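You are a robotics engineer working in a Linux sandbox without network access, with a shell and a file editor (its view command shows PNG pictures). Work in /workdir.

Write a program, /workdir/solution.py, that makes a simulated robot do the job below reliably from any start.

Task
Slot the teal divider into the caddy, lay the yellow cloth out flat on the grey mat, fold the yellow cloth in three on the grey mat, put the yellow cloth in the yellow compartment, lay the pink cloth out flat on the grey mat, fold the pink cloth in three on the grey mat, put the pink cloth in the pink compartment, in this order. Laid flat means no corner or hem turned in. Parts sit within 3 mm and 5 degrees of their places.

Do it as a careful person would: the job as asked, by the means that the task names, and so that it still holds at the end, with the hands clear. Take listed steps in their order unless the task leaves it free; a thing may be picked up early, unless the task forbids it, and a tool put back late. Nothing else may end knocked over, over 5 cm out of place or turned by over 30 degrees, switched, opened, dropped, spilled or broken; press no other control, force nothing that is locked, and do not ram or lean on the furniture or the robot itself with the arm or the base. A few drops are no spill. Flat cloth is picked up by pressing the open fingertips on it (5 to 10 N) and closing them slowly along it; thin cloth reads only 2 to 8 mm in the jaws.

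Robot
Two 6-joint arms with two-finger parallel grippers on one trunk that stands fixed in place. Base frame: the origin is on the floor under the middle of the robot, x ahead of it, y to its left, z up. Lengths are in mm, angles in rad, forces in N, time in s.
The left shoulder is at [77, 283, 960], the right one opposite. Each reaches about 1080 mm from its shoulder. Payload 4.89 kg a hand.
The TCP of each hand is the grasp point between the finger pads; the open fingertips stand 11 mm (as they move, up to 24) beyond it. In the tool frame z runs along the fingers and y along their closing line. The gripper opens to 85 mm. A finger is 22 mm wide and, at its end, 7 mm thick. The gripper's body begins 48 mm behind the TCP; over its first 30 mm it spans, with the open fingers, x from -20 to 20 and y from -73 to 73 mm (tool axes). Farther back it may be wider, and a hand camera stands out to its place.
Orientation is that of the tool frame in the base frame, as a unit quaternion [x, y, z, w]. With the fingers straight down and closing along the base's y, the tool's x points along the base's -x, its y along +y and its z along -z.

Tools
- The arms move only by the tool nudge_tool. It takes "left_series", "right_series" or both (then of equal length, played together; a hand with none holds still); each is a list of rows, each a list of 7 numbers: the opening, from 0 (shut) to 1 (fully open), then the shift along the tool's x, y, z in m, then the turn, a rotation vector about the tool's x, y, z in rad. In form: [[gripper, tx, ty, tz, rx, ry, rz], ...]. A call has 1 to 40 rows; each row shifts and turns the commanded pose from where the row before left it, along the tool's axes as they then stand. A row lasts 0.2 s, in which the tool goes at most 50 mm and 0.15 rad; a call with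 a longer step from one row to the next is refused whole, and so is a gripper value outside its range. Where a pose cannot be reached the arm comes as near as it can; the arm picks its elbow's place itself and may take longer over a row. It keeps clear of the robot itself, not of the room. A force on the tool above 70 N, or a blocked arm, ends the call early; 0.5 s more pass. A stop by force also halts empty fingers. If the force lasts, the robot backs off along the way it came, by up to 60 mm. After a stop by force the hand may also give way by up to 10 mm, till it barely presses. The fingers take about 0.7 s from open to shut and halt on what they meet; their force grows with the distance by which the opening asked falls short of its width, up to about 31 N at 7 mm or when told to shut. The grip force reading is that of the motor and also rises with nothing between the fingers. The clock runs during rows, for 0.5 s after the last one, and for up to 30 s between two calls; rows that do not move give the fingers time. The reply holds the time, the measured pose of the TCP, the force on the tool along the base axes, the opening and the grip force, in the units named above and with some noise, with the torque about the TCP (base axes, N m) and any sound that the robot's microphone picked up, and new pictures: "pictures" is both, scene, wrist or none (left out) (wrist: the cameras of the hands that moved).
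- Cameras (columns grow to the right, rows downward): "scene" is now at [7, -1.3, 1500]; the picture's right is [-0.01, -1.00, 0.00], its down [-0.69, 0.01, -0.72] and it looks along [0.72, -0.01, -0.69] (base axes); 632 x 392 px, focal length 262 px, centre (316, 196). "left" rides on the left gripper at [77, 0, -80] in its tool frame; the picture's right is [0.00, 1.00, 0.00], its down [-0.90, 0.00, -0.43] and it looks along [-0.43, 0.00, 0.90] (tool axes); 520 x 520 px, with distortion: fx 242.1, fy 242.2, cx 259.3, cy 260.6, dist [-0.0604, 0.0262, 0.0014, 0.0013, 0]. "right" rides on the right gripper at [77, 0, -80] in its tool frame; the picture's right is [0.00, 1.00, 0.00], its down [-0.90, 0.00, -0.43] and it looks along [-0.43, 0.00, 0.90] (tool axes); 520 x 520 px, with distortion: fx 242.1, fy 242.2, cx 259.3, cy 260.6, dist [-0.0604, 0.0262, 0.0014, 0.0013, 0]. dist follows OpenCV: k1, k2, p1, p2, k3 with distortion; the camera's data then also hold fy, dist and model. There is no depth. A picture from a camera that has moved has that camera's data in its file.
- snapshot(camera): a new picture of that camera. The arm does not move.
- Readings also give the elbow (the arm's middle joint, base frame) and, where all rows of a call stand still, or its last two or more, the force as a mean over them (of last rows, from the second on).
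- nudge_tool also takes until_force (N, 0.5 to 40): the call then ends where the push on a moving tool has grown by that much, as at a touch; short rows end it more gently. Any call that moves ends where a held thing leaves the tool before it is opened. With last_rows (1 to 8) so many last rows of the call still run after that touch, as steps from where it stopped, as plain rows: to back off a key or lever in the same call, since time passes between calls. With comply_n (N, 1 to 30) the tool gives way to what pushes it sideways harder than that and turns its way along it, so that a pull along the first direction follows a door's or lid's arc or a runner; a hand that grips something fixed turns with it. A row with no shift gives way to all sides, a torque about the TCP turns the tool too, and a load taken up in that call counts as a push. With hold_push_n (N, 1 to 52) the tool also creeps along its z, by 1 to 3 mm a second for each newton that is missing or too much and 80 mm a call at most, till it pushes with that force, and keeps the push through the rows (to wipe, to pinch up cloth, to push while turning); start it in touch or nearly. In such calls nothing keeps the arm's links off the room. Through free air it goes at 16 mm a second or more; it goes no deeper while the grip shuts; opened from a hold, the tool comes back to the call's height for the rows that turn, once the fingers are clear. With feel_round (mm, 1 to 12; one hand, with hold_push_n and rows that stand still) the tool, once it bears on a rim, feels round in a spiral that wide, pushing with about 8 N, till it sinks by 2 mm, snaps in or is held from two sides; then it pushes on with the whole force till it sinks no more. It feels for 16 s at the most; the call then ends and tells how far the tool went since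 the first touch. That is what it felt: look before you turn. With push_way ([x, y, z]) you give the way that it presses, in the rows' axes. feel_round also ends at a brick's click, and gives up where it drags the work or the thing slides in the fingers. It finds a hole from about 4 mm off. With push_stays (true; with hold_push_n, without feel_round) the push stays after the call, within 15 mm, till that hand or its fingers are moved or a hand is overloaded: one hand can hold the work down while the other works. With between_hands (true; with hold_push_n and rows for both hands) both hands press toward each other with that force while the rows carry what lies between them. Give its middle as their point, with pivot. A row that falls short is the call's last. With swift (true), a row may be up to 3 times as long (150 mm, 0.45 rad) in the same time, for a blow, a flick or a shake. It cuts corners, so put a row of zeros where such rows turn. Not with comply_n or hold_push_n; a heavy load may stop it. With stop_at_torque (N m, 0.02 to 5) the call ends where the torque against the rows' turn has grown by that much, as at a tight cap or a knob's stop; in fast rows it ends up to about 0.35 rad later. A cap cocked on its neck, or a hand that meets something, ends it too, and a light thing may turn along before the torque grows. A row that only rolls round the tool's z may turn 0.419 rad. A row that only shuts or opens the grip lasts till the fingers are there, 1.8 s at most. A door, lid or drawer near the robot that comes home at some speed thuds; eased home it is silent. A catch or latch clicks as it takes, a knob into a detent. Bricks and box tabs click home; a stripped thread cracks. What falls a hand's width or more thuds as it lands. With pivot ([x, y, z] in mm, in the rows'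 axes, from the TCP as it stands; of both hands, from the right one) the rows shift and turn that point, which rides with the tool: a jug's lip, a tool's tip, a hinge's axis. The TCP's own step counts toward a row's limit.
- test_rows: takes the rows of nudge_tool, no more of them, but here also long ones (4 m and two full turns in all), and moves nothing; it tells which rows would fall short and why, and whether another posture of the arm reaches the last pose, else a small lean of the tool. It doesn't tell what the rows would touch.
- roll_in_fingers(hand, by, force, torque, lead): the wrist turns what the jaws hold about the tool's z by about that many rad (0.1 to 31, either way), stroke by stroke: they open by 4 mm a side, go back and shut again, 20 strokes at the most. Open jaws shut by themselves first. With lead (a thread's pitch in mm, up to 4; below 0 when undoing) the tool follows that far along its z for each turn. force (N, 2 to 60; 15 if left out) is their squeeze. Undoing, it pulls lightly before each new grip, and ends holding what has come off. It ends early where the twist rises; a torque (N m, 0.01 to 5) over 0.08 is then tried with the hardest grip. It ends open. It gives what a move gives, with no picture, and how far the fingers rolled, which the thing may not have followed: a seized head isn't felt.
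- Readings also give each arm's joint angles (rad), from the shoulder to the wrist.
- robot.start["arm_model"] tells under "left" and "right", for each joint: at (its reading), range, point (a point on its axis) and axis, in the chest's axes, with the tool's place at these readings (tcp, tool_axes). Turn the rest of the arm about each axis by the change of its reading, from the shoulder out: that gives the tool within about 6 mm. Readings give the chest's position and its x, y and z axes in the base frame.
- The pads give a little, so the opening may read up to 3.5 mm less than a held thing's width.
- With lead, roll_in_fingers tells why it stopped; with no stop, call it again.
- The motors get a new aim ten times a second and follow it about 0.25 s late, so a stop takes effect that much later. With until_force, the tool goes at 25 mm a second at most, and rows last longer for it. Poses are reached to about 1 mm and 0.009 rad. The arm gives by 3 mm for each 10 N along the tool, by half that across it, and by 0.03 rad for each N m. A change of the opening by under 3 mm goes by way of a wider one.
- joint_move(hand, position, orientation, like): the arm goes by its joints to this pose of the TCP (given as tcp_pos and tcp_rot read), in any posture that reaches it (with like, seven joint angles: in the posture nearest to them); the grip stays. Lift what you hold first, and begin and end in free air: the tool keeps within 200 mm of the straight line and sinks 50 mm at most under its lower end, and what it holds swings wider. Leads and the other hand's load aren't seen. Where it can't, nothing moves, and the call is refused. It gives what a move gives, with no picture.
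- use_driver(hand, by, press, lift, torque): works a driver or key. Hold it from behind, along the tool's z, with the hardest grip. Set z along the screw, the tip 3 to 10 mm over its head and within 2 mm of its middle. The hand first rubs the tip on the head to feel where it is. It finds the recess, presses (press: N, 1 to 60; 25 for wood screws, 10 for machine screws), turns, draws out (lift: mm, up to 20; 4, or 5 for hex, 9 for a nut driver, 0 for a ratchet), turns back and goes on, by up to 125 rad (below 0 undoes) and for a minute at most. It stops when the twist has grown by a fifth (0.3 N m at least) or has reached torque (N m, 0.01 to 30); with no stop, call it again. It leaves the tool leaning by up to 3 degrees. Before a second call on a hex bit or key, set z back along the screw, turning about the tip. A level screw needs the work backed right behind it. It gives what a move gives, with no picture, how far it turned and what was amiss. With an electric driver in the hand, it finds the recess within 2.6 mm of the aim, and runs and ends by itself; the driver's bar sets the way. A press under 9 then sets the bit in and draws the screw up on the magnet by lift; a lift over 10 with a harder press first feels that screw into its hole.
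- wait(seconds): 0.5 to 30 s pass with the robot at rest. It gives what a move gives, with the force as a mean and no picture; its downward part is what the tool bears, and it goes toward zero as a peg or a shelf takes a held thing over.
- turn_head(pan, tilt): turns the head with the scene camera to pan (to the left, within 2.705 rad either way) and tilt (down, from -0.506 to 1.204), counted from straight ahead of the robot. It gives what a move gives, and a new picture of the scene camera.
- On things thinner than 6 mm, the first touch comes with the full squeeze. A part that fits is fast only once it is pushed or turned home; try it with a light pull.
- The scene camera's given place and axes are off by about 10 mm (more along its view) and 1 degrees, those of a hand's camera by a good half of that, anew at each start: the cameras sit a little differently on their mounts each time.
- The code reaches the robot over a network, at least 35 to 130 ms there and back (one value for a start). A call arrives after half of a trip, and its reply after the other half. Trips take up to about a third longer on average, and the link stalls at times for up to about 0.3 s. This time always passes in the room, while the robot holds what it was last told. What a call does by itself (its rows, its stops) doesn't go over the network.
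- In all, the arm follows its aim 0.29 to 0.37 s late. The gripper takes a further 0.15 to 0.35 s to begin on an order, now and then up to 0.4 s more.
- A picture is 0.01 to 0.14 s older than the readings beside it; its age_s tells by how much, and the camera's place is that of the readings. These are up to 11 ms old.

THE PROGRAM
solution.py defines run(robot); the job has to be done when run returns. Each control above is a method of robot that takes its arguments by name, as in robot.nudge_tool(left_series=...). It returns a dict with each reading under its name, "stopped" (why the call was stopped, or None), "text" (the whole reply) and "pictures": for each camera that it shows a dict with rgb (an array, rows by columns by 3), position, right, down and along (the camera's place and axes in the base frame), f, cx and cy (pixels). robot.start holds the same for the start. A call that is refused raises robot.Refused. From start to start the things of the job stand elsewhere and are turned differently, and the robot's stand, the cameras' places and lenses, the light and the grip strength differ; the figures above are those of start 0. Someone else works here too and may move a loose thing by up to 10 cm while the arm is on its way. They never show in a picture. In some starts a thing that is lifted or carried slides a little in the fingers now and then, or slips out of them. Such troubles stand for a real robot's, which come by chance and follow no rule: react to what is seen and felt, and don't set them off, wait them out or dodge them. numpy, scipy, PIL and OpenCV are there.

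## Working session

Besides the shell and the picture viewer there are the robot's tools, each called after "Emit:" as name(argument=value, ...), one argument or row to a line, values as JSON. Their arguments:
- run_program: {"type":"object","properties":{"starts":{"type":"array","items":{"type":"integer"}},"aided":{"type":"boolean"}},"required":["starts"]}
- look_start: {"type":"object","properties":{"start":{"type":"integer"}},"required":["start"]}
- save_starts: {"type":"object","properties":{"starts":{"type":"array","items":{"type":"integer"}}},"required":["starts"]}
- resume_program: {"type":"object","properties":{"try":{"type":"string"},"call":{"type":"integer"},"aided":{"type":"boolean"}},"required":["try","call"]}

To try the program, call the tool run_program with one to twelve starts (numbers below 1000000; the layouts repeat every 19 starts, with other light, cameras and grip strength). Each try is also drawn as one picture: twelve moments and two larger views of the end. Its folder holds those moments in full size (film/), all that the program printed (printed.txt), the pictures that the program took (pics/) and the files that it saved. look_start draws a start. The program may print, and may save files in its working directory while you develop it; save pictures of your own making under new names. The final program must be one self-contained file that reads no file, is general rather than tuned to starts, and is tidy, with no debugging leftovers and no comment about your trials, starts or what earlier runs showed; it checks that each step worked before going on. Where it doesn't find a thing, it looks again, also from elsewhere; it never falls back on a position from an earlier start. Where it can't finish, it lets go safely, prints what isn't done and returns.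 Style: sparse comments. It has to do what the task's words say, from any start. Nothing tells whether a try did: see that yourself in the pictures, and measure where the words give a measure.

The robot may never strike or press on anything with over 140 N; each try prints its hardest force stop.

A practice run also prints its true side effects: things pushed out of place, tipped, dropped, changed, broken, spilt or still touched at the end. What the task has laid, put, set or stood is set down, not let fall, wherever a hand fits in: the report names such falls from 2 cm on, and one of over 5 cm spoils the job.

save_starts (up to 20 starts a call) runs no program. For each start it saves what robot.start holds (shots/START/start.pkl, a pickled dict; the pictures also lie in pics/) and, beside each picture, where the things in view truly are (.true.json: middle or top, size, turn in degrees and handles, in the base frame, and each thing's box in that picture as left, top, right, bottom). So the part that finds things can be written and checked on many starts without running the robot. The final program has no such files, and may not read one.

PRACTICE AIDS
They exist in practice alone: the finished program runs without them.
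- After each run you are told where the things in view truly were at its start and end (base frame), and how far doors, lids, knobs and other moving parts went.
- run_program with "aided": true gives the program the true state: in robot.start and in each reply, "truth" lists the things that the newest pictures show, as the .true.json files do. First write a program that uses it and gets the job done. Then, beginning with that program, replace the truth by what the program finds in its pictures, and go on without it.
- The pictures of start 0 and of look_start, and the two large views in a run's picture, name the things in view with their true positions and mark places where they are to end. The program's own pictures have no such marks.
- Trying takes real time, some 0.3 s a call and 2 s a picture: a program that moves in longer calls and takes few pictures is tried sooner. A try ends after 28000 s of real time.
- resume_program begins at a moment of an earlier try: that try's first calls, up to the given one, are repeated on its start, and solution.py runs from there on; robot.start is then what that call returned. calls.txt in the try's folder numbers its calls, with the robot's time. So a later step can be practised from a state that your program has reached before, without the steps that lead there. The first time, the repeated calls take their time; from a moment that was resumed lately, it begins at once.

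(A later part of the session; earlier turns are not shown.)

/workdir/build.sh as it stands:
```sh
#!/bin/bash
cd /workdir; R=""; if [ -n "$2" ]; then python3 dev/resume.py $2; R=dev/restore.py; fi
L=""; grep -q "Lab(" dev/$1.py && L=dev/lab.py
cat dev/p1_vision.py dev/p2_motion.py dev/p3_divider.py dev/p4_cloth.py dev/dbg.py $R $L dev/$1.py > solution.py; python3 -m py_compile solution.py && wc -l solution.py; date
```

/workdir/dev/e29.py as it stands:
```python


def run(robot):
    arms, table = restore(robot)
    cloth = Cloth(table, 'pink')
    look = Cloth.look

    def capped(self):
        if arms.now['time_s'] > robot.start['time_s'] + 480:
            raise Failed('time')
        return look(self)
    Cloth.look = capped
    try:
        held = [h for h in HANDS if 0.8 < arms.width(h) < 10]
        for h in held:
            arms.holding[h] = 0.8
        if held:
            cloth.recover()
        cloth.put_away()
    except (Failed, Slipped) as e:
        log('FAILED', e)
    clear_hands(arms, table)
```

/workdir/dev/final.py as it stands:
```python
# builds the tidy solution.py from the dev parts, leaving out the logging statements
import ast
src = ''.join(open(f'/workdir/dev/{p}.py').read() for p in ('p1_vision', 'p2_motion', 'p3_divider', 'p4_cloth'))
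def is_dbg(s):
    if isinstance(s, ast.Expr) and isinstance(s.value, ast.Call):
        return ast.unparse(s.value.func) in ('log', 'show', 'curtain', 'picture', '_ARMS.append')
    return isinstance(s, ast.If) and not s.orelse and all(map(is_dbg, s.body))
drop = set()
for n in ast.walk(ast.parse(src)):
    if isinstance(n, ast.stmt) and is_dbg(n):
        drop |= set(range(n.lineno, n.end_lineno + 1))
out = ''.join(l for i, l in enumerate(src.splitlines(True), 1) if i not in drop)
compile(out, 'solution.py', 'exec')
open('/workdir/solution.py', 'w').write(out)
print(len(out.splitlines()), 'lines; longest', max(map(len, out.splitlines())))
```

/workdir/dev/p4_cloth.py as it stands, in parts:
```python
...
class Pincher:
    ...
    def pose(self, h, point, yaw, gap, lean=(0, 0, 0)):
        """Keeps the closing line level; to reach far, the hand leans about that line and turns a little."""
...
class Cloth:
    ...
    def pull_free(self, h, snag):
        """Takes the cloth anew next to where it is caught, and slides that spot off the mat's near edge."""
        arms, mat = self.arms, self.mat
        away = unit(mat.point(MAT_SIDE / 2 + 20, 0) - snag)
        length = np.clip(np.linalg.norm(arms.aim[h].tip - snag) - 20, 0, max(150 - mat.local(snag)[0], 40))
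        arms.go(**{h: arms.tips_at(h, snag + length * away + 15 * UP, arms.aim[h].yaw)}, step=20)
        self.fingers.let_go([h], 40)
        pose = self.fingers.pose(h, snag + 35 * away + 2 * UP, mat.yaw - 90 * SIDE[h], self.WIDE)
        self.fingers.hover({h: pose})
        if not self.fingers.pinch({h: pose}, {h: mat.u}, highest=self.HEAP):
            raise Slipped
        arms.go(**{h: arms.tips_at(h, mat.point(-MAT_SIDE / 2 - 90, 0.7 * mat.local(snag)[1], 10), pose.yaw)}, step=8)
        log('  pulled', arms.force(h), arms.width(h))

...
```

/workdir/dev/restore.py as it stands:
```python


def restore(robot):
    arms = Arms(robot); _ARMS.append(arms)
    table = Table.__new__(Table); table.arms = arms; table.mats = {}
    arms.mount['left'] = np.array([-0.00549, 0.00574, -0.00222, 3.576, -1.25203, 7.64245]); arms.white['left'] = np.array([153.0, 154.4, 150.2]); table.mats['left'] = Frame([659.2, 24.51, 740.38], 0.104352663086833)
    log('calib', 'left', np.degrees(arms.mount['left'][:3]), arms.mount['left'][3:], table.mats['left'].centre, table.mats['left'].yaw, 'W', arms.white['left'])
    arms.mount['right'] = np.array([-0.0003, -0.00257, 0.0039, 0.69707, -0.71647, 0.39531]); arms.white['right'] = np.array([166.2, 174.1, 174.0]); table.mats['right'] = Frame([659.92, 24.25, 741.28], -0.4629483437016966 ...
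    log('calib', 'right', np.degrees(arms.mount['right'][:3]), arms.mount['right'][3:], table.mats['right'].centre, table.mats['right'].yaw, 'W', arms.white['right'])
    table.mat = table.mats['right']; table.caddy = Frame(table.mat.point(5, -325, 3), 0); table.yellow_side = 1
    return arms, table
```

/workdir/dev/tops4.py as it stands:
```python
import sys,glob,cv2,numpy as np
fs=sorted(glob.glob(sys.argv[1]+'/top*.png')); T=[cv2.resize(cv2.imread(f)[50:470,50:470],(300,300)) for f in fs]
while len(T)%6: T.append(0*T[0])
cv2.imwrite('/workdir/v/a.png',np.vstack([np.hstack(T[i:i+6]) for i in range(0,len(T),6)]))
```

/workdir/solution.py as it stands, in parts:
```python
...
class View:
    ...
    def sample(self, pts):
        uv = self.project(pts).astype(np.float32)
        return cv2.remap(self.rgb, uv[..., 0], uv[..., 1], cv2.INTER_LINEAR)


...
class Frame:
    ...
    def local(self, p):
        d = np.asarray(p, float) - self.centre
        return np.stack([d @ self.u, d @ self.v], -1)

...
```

View /workdir/v/check0.png

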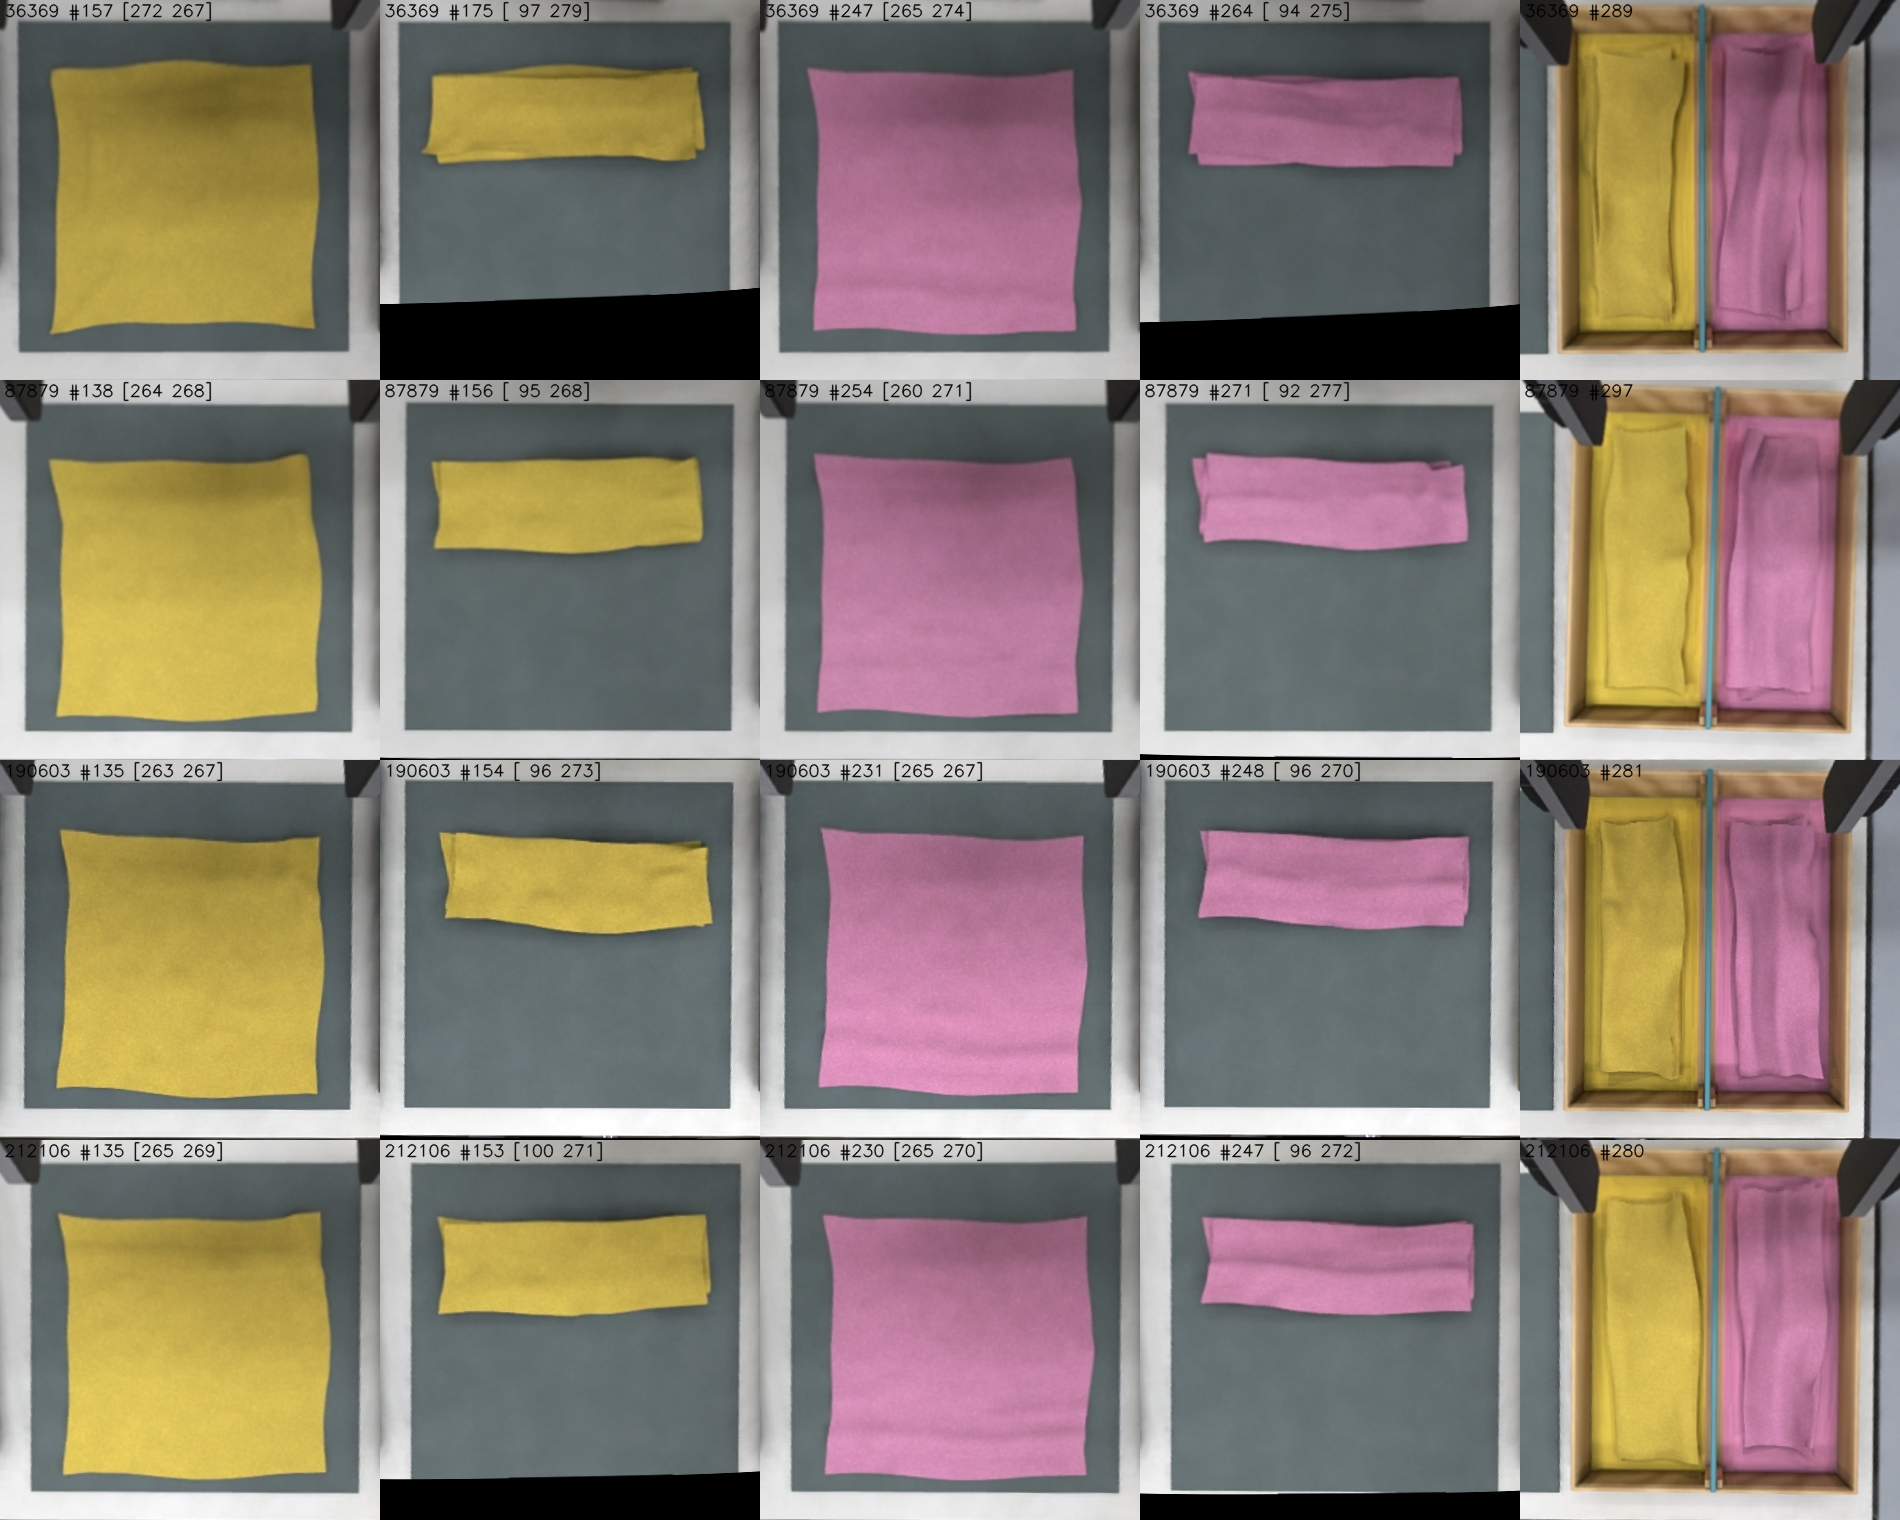

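View /workdir/v/check1.png

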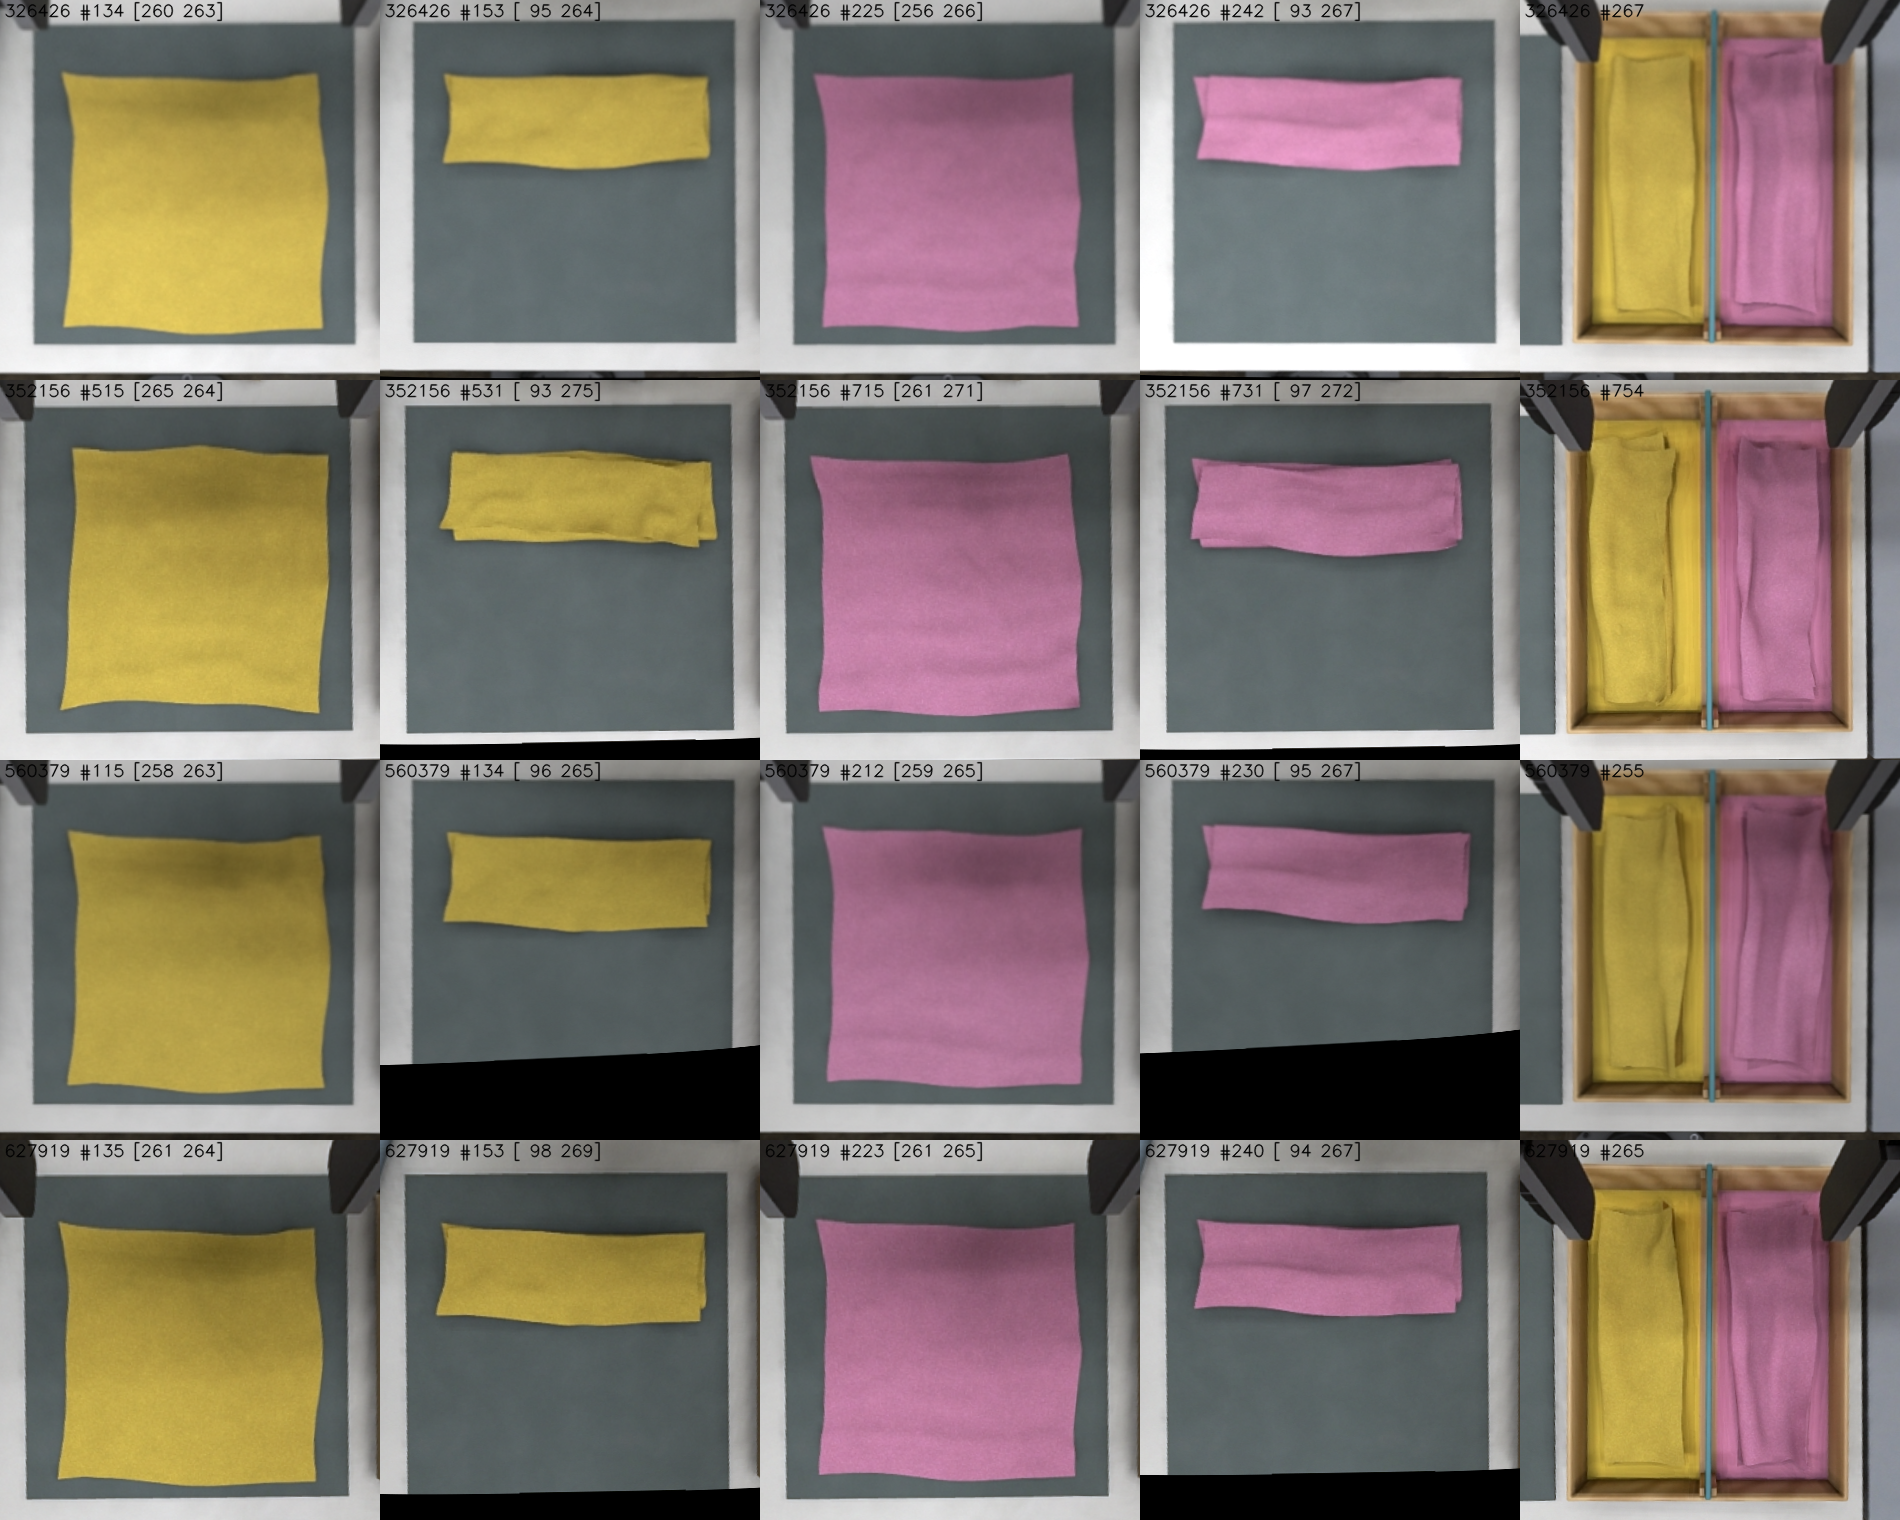

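View /workdir/v/check2.png

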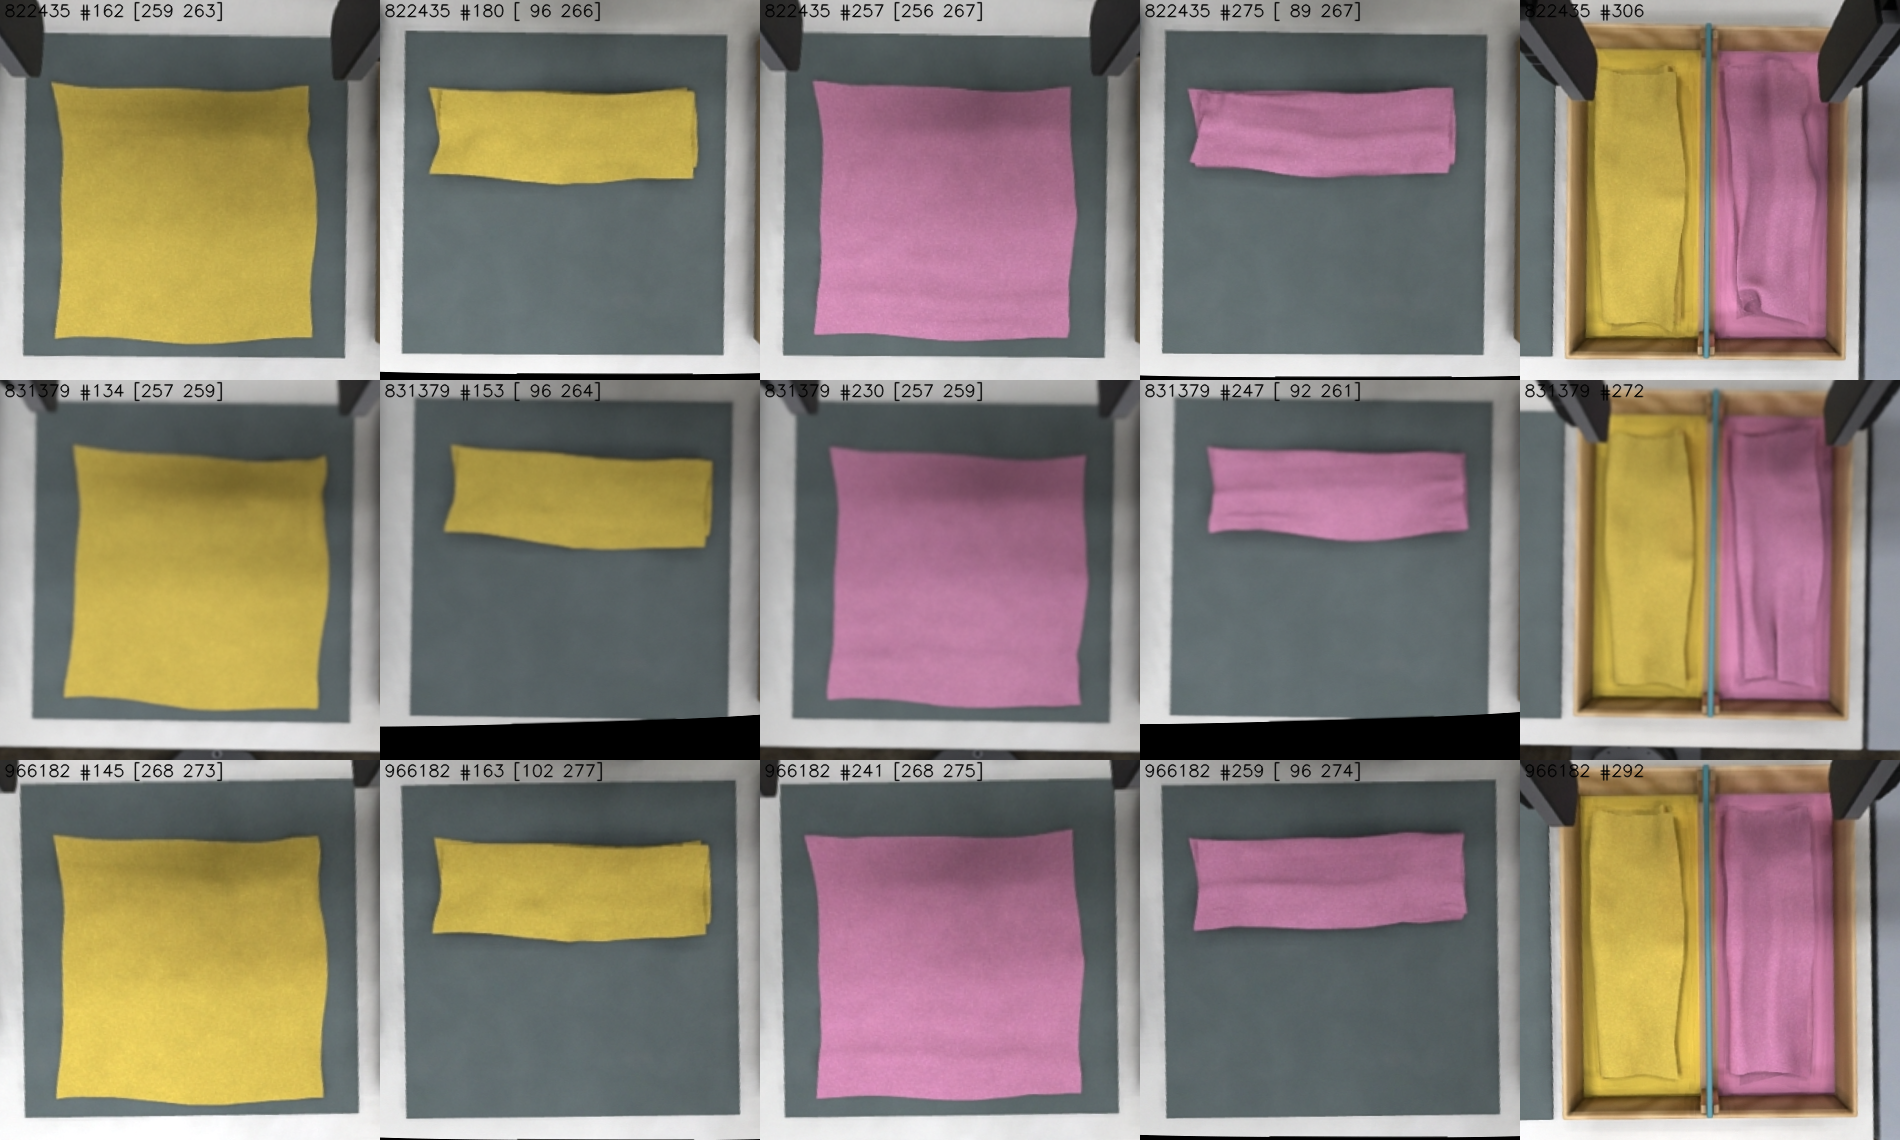

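```bash
cd /workdir && sed -i 's/+ 480:/+ 600:/' dev/e29.py && ./build.sh e29 043_start881079
```

```text
1801 solution.py
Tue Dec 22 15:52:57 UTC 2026
```

Emit:
resume_program(
  try="043_start881079",
  call=251,
)

```text
start 881079: the program ran to its end; ended at 887 s after 192 calls; force stops 0; side effects: none; picture: runs/048_start881079/film.png
truly, at the start (base frame, mm): caddy divider middle [878.0, 23.0, 768.0], turned -84.0 degrees; yellow cloth middle [614.0, 315.0, 756.0]; grey mat top [660.0, 25.0, 742.0], turned -90.0 degrees; yellow compartment top [665.0, -235.0, 745.0], turned -90.0 degrees; pink cloth middle [789.0, 315.0, 757.0]; pink compartment top [665.0, -365.0, 745.0], turned -90.0 degrees; cloth caddy middle [665.0, -300.0, 760.0], turned -90.0 degrees; wash tub middle [703.0, 317.0, 757.0], turned -91.0 degrees; tin middle [615.0, 520.0, 749.0], turned -78.0 degrees; ring cutter middle [715.0, 520.0, 750.0], turned -90.0 degrees; divider rest middle [878.0, 23.0, 749.0], turned -84.0 degrees
truly, at the end (base frame, mm): caddy divider middle [668.0, -300.0, 767.0], turned -1.0 degrees; yellow cloth middle [672.0, -244.0, 749.0]; grey mat top [660.0, 25.0, 742.0], turned -90.0 degrees; yellow compartment top [670.0, -235.0, 745.0], turned -91.0 degrees; pink cloth middle [668.0, -364.0, 751.0]; pink compartment top [668.0, -365.0, 745.0], turned -91.0 degrees; tin middle [615.0, 520.0, 749.0], turned -78.0 degrees; pink box right front ear middle [589.0, 618.0, 741.0], turned to -0.0 degrees (shut 90.0, open 0.0); cloth caddy middle [669.0, -300.0, 760.0], turned -91.0 degrees; ring cutter middle [715.0, 520.0, 750.0], turned -90.0 degrees; wash tub middle [703.0, 317.0, 757.0], turned -91.0 degrees; folded teal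 t-shirt middle [596.0, -706.0, 770.0], turned -89.0 degrees; pink box right side middle [691.0, 618.0, 741.0], turned to 0.0 degrees (shut 90.0, open 0.0); folded teal t-shirt middle [593.0, -715.0, 750.0], turned -91.0 degrees; pink box inner wall middle [533.0, 730.0, 741.0], turned to -0.0 degrees (shut 90.0, open 0.0); pink box wall top middle [561.0, 730.0, 741.0], turned to -0.0 degrees (shut 90.0, open 0.0)
truly, parts that move: pink box right front ear turns from 90 (shut) to 0 (open) degrees: -0 at the start, -0 to -0 on the way, -0 at the end; pink box right side turns from 90 (shut) to 0 (open) degrees: 0 at the start, 0 to 0 on the way, 0 at the end; pink box inner wall turns from 90 (shut) to 0 (open) degrees: -0 at the start, -0 to -0 on the way, -0 at the end; pink box wall top turns from 90 (shut) to 0 (open) degrees: -0 at the start, -0 to -0 on the way, -0 at the end; pink box front wall turns from 90 (shut) to 0 (open) degrees: -0 at the start, -0 to -0 on the way, -0 at the end; pink box right back ear turns from 90 (shut) to 0 (open) degrees: 0 at the start, 0 to 0 on the way, 0 at the end; pink box right lid wing turns from 90 (shut) to 0 (open) degrees: 0 at the start, 0 to 0 on the way, 0 at the end
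```

```bash
cd /workdir; python3 dev/final.py; d=$(ls -dt runs/* | head -1); grep 'NOTE\|LOST\|FAILED\|STORED\|pulled\|hanging' $d/log.txt | cut -c1-130; python3 dev/tops4.py $d
```

```text
1634 lines; longest 144
 482.1 NOTE fetch [   1.98 -124.35]
 500.8 NOTE string
 505.2 NOTE resists [ -23.07 -126.74] 63.72 [-1.33  0.41 -2.52] [ -56.78 -116.64]
 527.5   pulled [35.2 -7.4 -2.2] 7.7
 530.4 NOTE resists [-239.12  -81.8 ] 22.93 [ 0.06  0.2  -0.32] [-237.45  -76.05]
 855.3   hanging 92 52.65
 884.1 STORED 0.35 [] []
```

View /workdir/v/a.png

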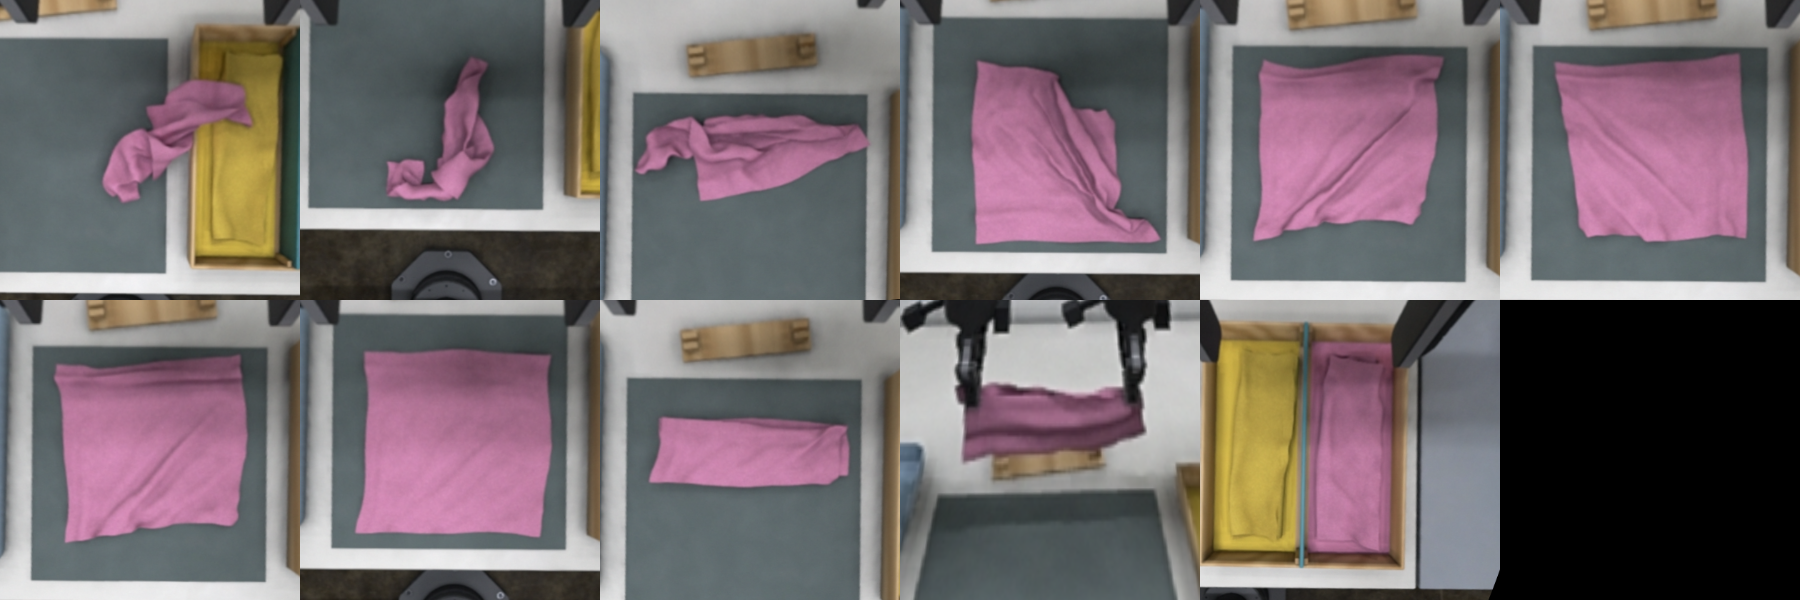

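```bash
cd /workdir && python3 - <<'E'
p='dev/p4_cloth.py'; s=open(p).read()
a="0.7 * mat.local(snag)[1], 10), pose.yaw)}, step=8)"
assert s.count(a)==1
open(p,'w').write(s.replace(a,a[:-1]+", until_force=40)"))
E
python3 dev/final.py; cp solution.py dev/final_049.py; md5sum solution.py; diff dev/final_043.py solution.py; grep -n 'log(\|show(\|picture(\|curtain(\|_ARMS\|truth\|open(' solution.py | grep -v np.log
python3 - <<'E'
import random,glob
used={int(d.split('start')[-1]) for d in glob.glob('runs/*_start*') if d.split('start')[-1].isdigit()}
cov={13,6,7,15,9,12,10,1,11,3,4,14}
want=[k for k in range(19) if k not in cov]+[10,11]; want+=random.sample(sorted(cov-{10,11}),12-len(want))
out=[random.randrange(100,52000)*19+k for k in want]; random.shuffle(out); print(out,[s%19 for s in out],set(out)&used)
E
```

```text
1634 lines; longest 144
0a52ba79c337bee435d29852c3b22086  solution.py
14a15
> CADDY = np.array([320.0, 270.0])
411c412
<         mask &= ~(abs(caddy.local(plan.grid)) < [160, 135]).all(-1)
---
>         mask &= ~(abs(caddy.local(plan.grid)) < CADDY / 2).all(-1)
1075c1076
<     def touch(self, poses, force, rows=10):
---
>     def touch(self, poses, force, rows=10, highest=14):
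1081c1082
<         return max(heights) < 14
---
>         return max(heights) < highest
1117c1118
<     def pinch(self, poses, ways, thickest=np.inf):
---
>     def pinch(self, poses, ways, thickest=np.inf, highest=14):
1121c1122
<             if not self.touch(todo, self.PRESS):
---
>             if not self.touch(todo, self.PRESS, highest=highest):
1167c1168
<     GAP = 30.0
---
>     GAP, WIDE = 30.0, 46.0  # openings for a pinch at an edge and in the bulk
1168a1170
>     HEAP = 20.0  # greatest height of bunched cloth under the fingertips
1179a1182,1184
>     def off_caddy(self, points):
>         return (abs(self.table.caddy.local(points)) - CADDY / 2).max(-1)
> 
1287c1292
<         if not self.fingers.pinch({h: pose}, {h: way}):
---
>         if not self.fingers.pinch({h: pose}, {h: way}, highest=self.HEAP):
1288a1294
>         self.failed_lays = 0
1291a1298,1304
>     def fetch(self, sheet):
>         """Takes the cloth by its bulk, away from the caddy, and draws it out on the mat."""
>         room = np.minimum(ndimage.distance_transform_edt(sheet.mask) * sheet.plan.res, self.off_caddy(sheet.plan.grid) / 2)
>         point = sheet.plan.grid.reshape(-1, 3)[room.argmax()]
>         h, caddy = 'left' if self.mat.local(point)[1] > 0 else 'right', self.table.caddy
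>         self.string_out(h, self.fingers.pose(h, at(point, self.mat.z + 4), caddy.yaw - 90 * SIDE[h], self.WIDE), caddy.u)
> 
1297c1310,1313
<         if arms.crowded(poses) or self.failed_lays % 3 == 0:
---
>         if min(self.off_caddy(p.tip) for p in poses.values()) < 25 or self.failed_lays % 4 == 0:
>             self.fetch(sheet)
>             return False
>         if arms.crowded(poses) or self.failed_lays % 4 == 3:
1474a1491,1516
>     def pull_free(self, h, snag):
>         """Takes the cloth anew next to where it is caught, and slides that spot off the mat's near edge."""
>         arms, mat = self.arms, self.mat
>         away = unit(mat.point(MAT_SIDE / 2 + 20, 0) - snag)
>         length = np.clip(np.linalg.norm(arms.aim[h].tip - snag) - 20, 0, max(150 - mat.local(snag)[0], 40))
>         arms.go(**{h: arms.tips_at(h, snag + length * away + 15 * UP, arms.aim[h].yaw)}, step=20)
>         self.fingers.let_go([h], 40)
>         pose = self.fingers.pose(h, snag + 35 * away + 2 * UP, mat.yaw - 90 * SIDE[h], self.WIDE)
>         self.fingers.hover({h: pose})
>         if not self.fingers.pinch({h: pose}, {h: mat.u}, highest=self.HEAP):
>             raise Slipped
>         arms.go(**{h: arms.tips_at(h, mat.point(-MAT_SIDE / 2 - 90, 0.7 * mat.local(snag)[1], 10), pose.yaw)}, step=8, until_force=40)
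> 
>     def lift_clear(self, h):
>         """Lifts the cloth with one hand; if it resists, the pull points to where it is caught."""
>         arms, mat = self.arms, self.mat
>         for _ in range(5):
>             u, v = mat.local(arms.aim[h].tip)
>             if arms.go(**{h: arms.tips_at(h, mat.point(max(u, -100), v, 380), arms.aim[h].yaw)}, step=20, until_force=5):
>                 return
>             arms.go(**{h: [arms.aim[h]] * 3})
>             tip, pull = arms.measured(h).tip, arms.force(h)
>             snag = tip + pull * (mat.z - tip[2]) / min(pull[2], -0.8)
>             if pull[2] < -0.8 and self.on_mat(snag, -15):
>                 self.pull_free(h, snag)
> 
1486c1528
<                 arms.rise(hands, mat.z + 400)
---
>                 self.lift_clear(h)
[390821, 411302, 899340, 856043, 673875, 872298, 98515, 181522, 761690, 139503, 360612, 602696] [10, 9, 13, 17, 2, 8, 0, 15, 18, 5, 11, 16] set()
```

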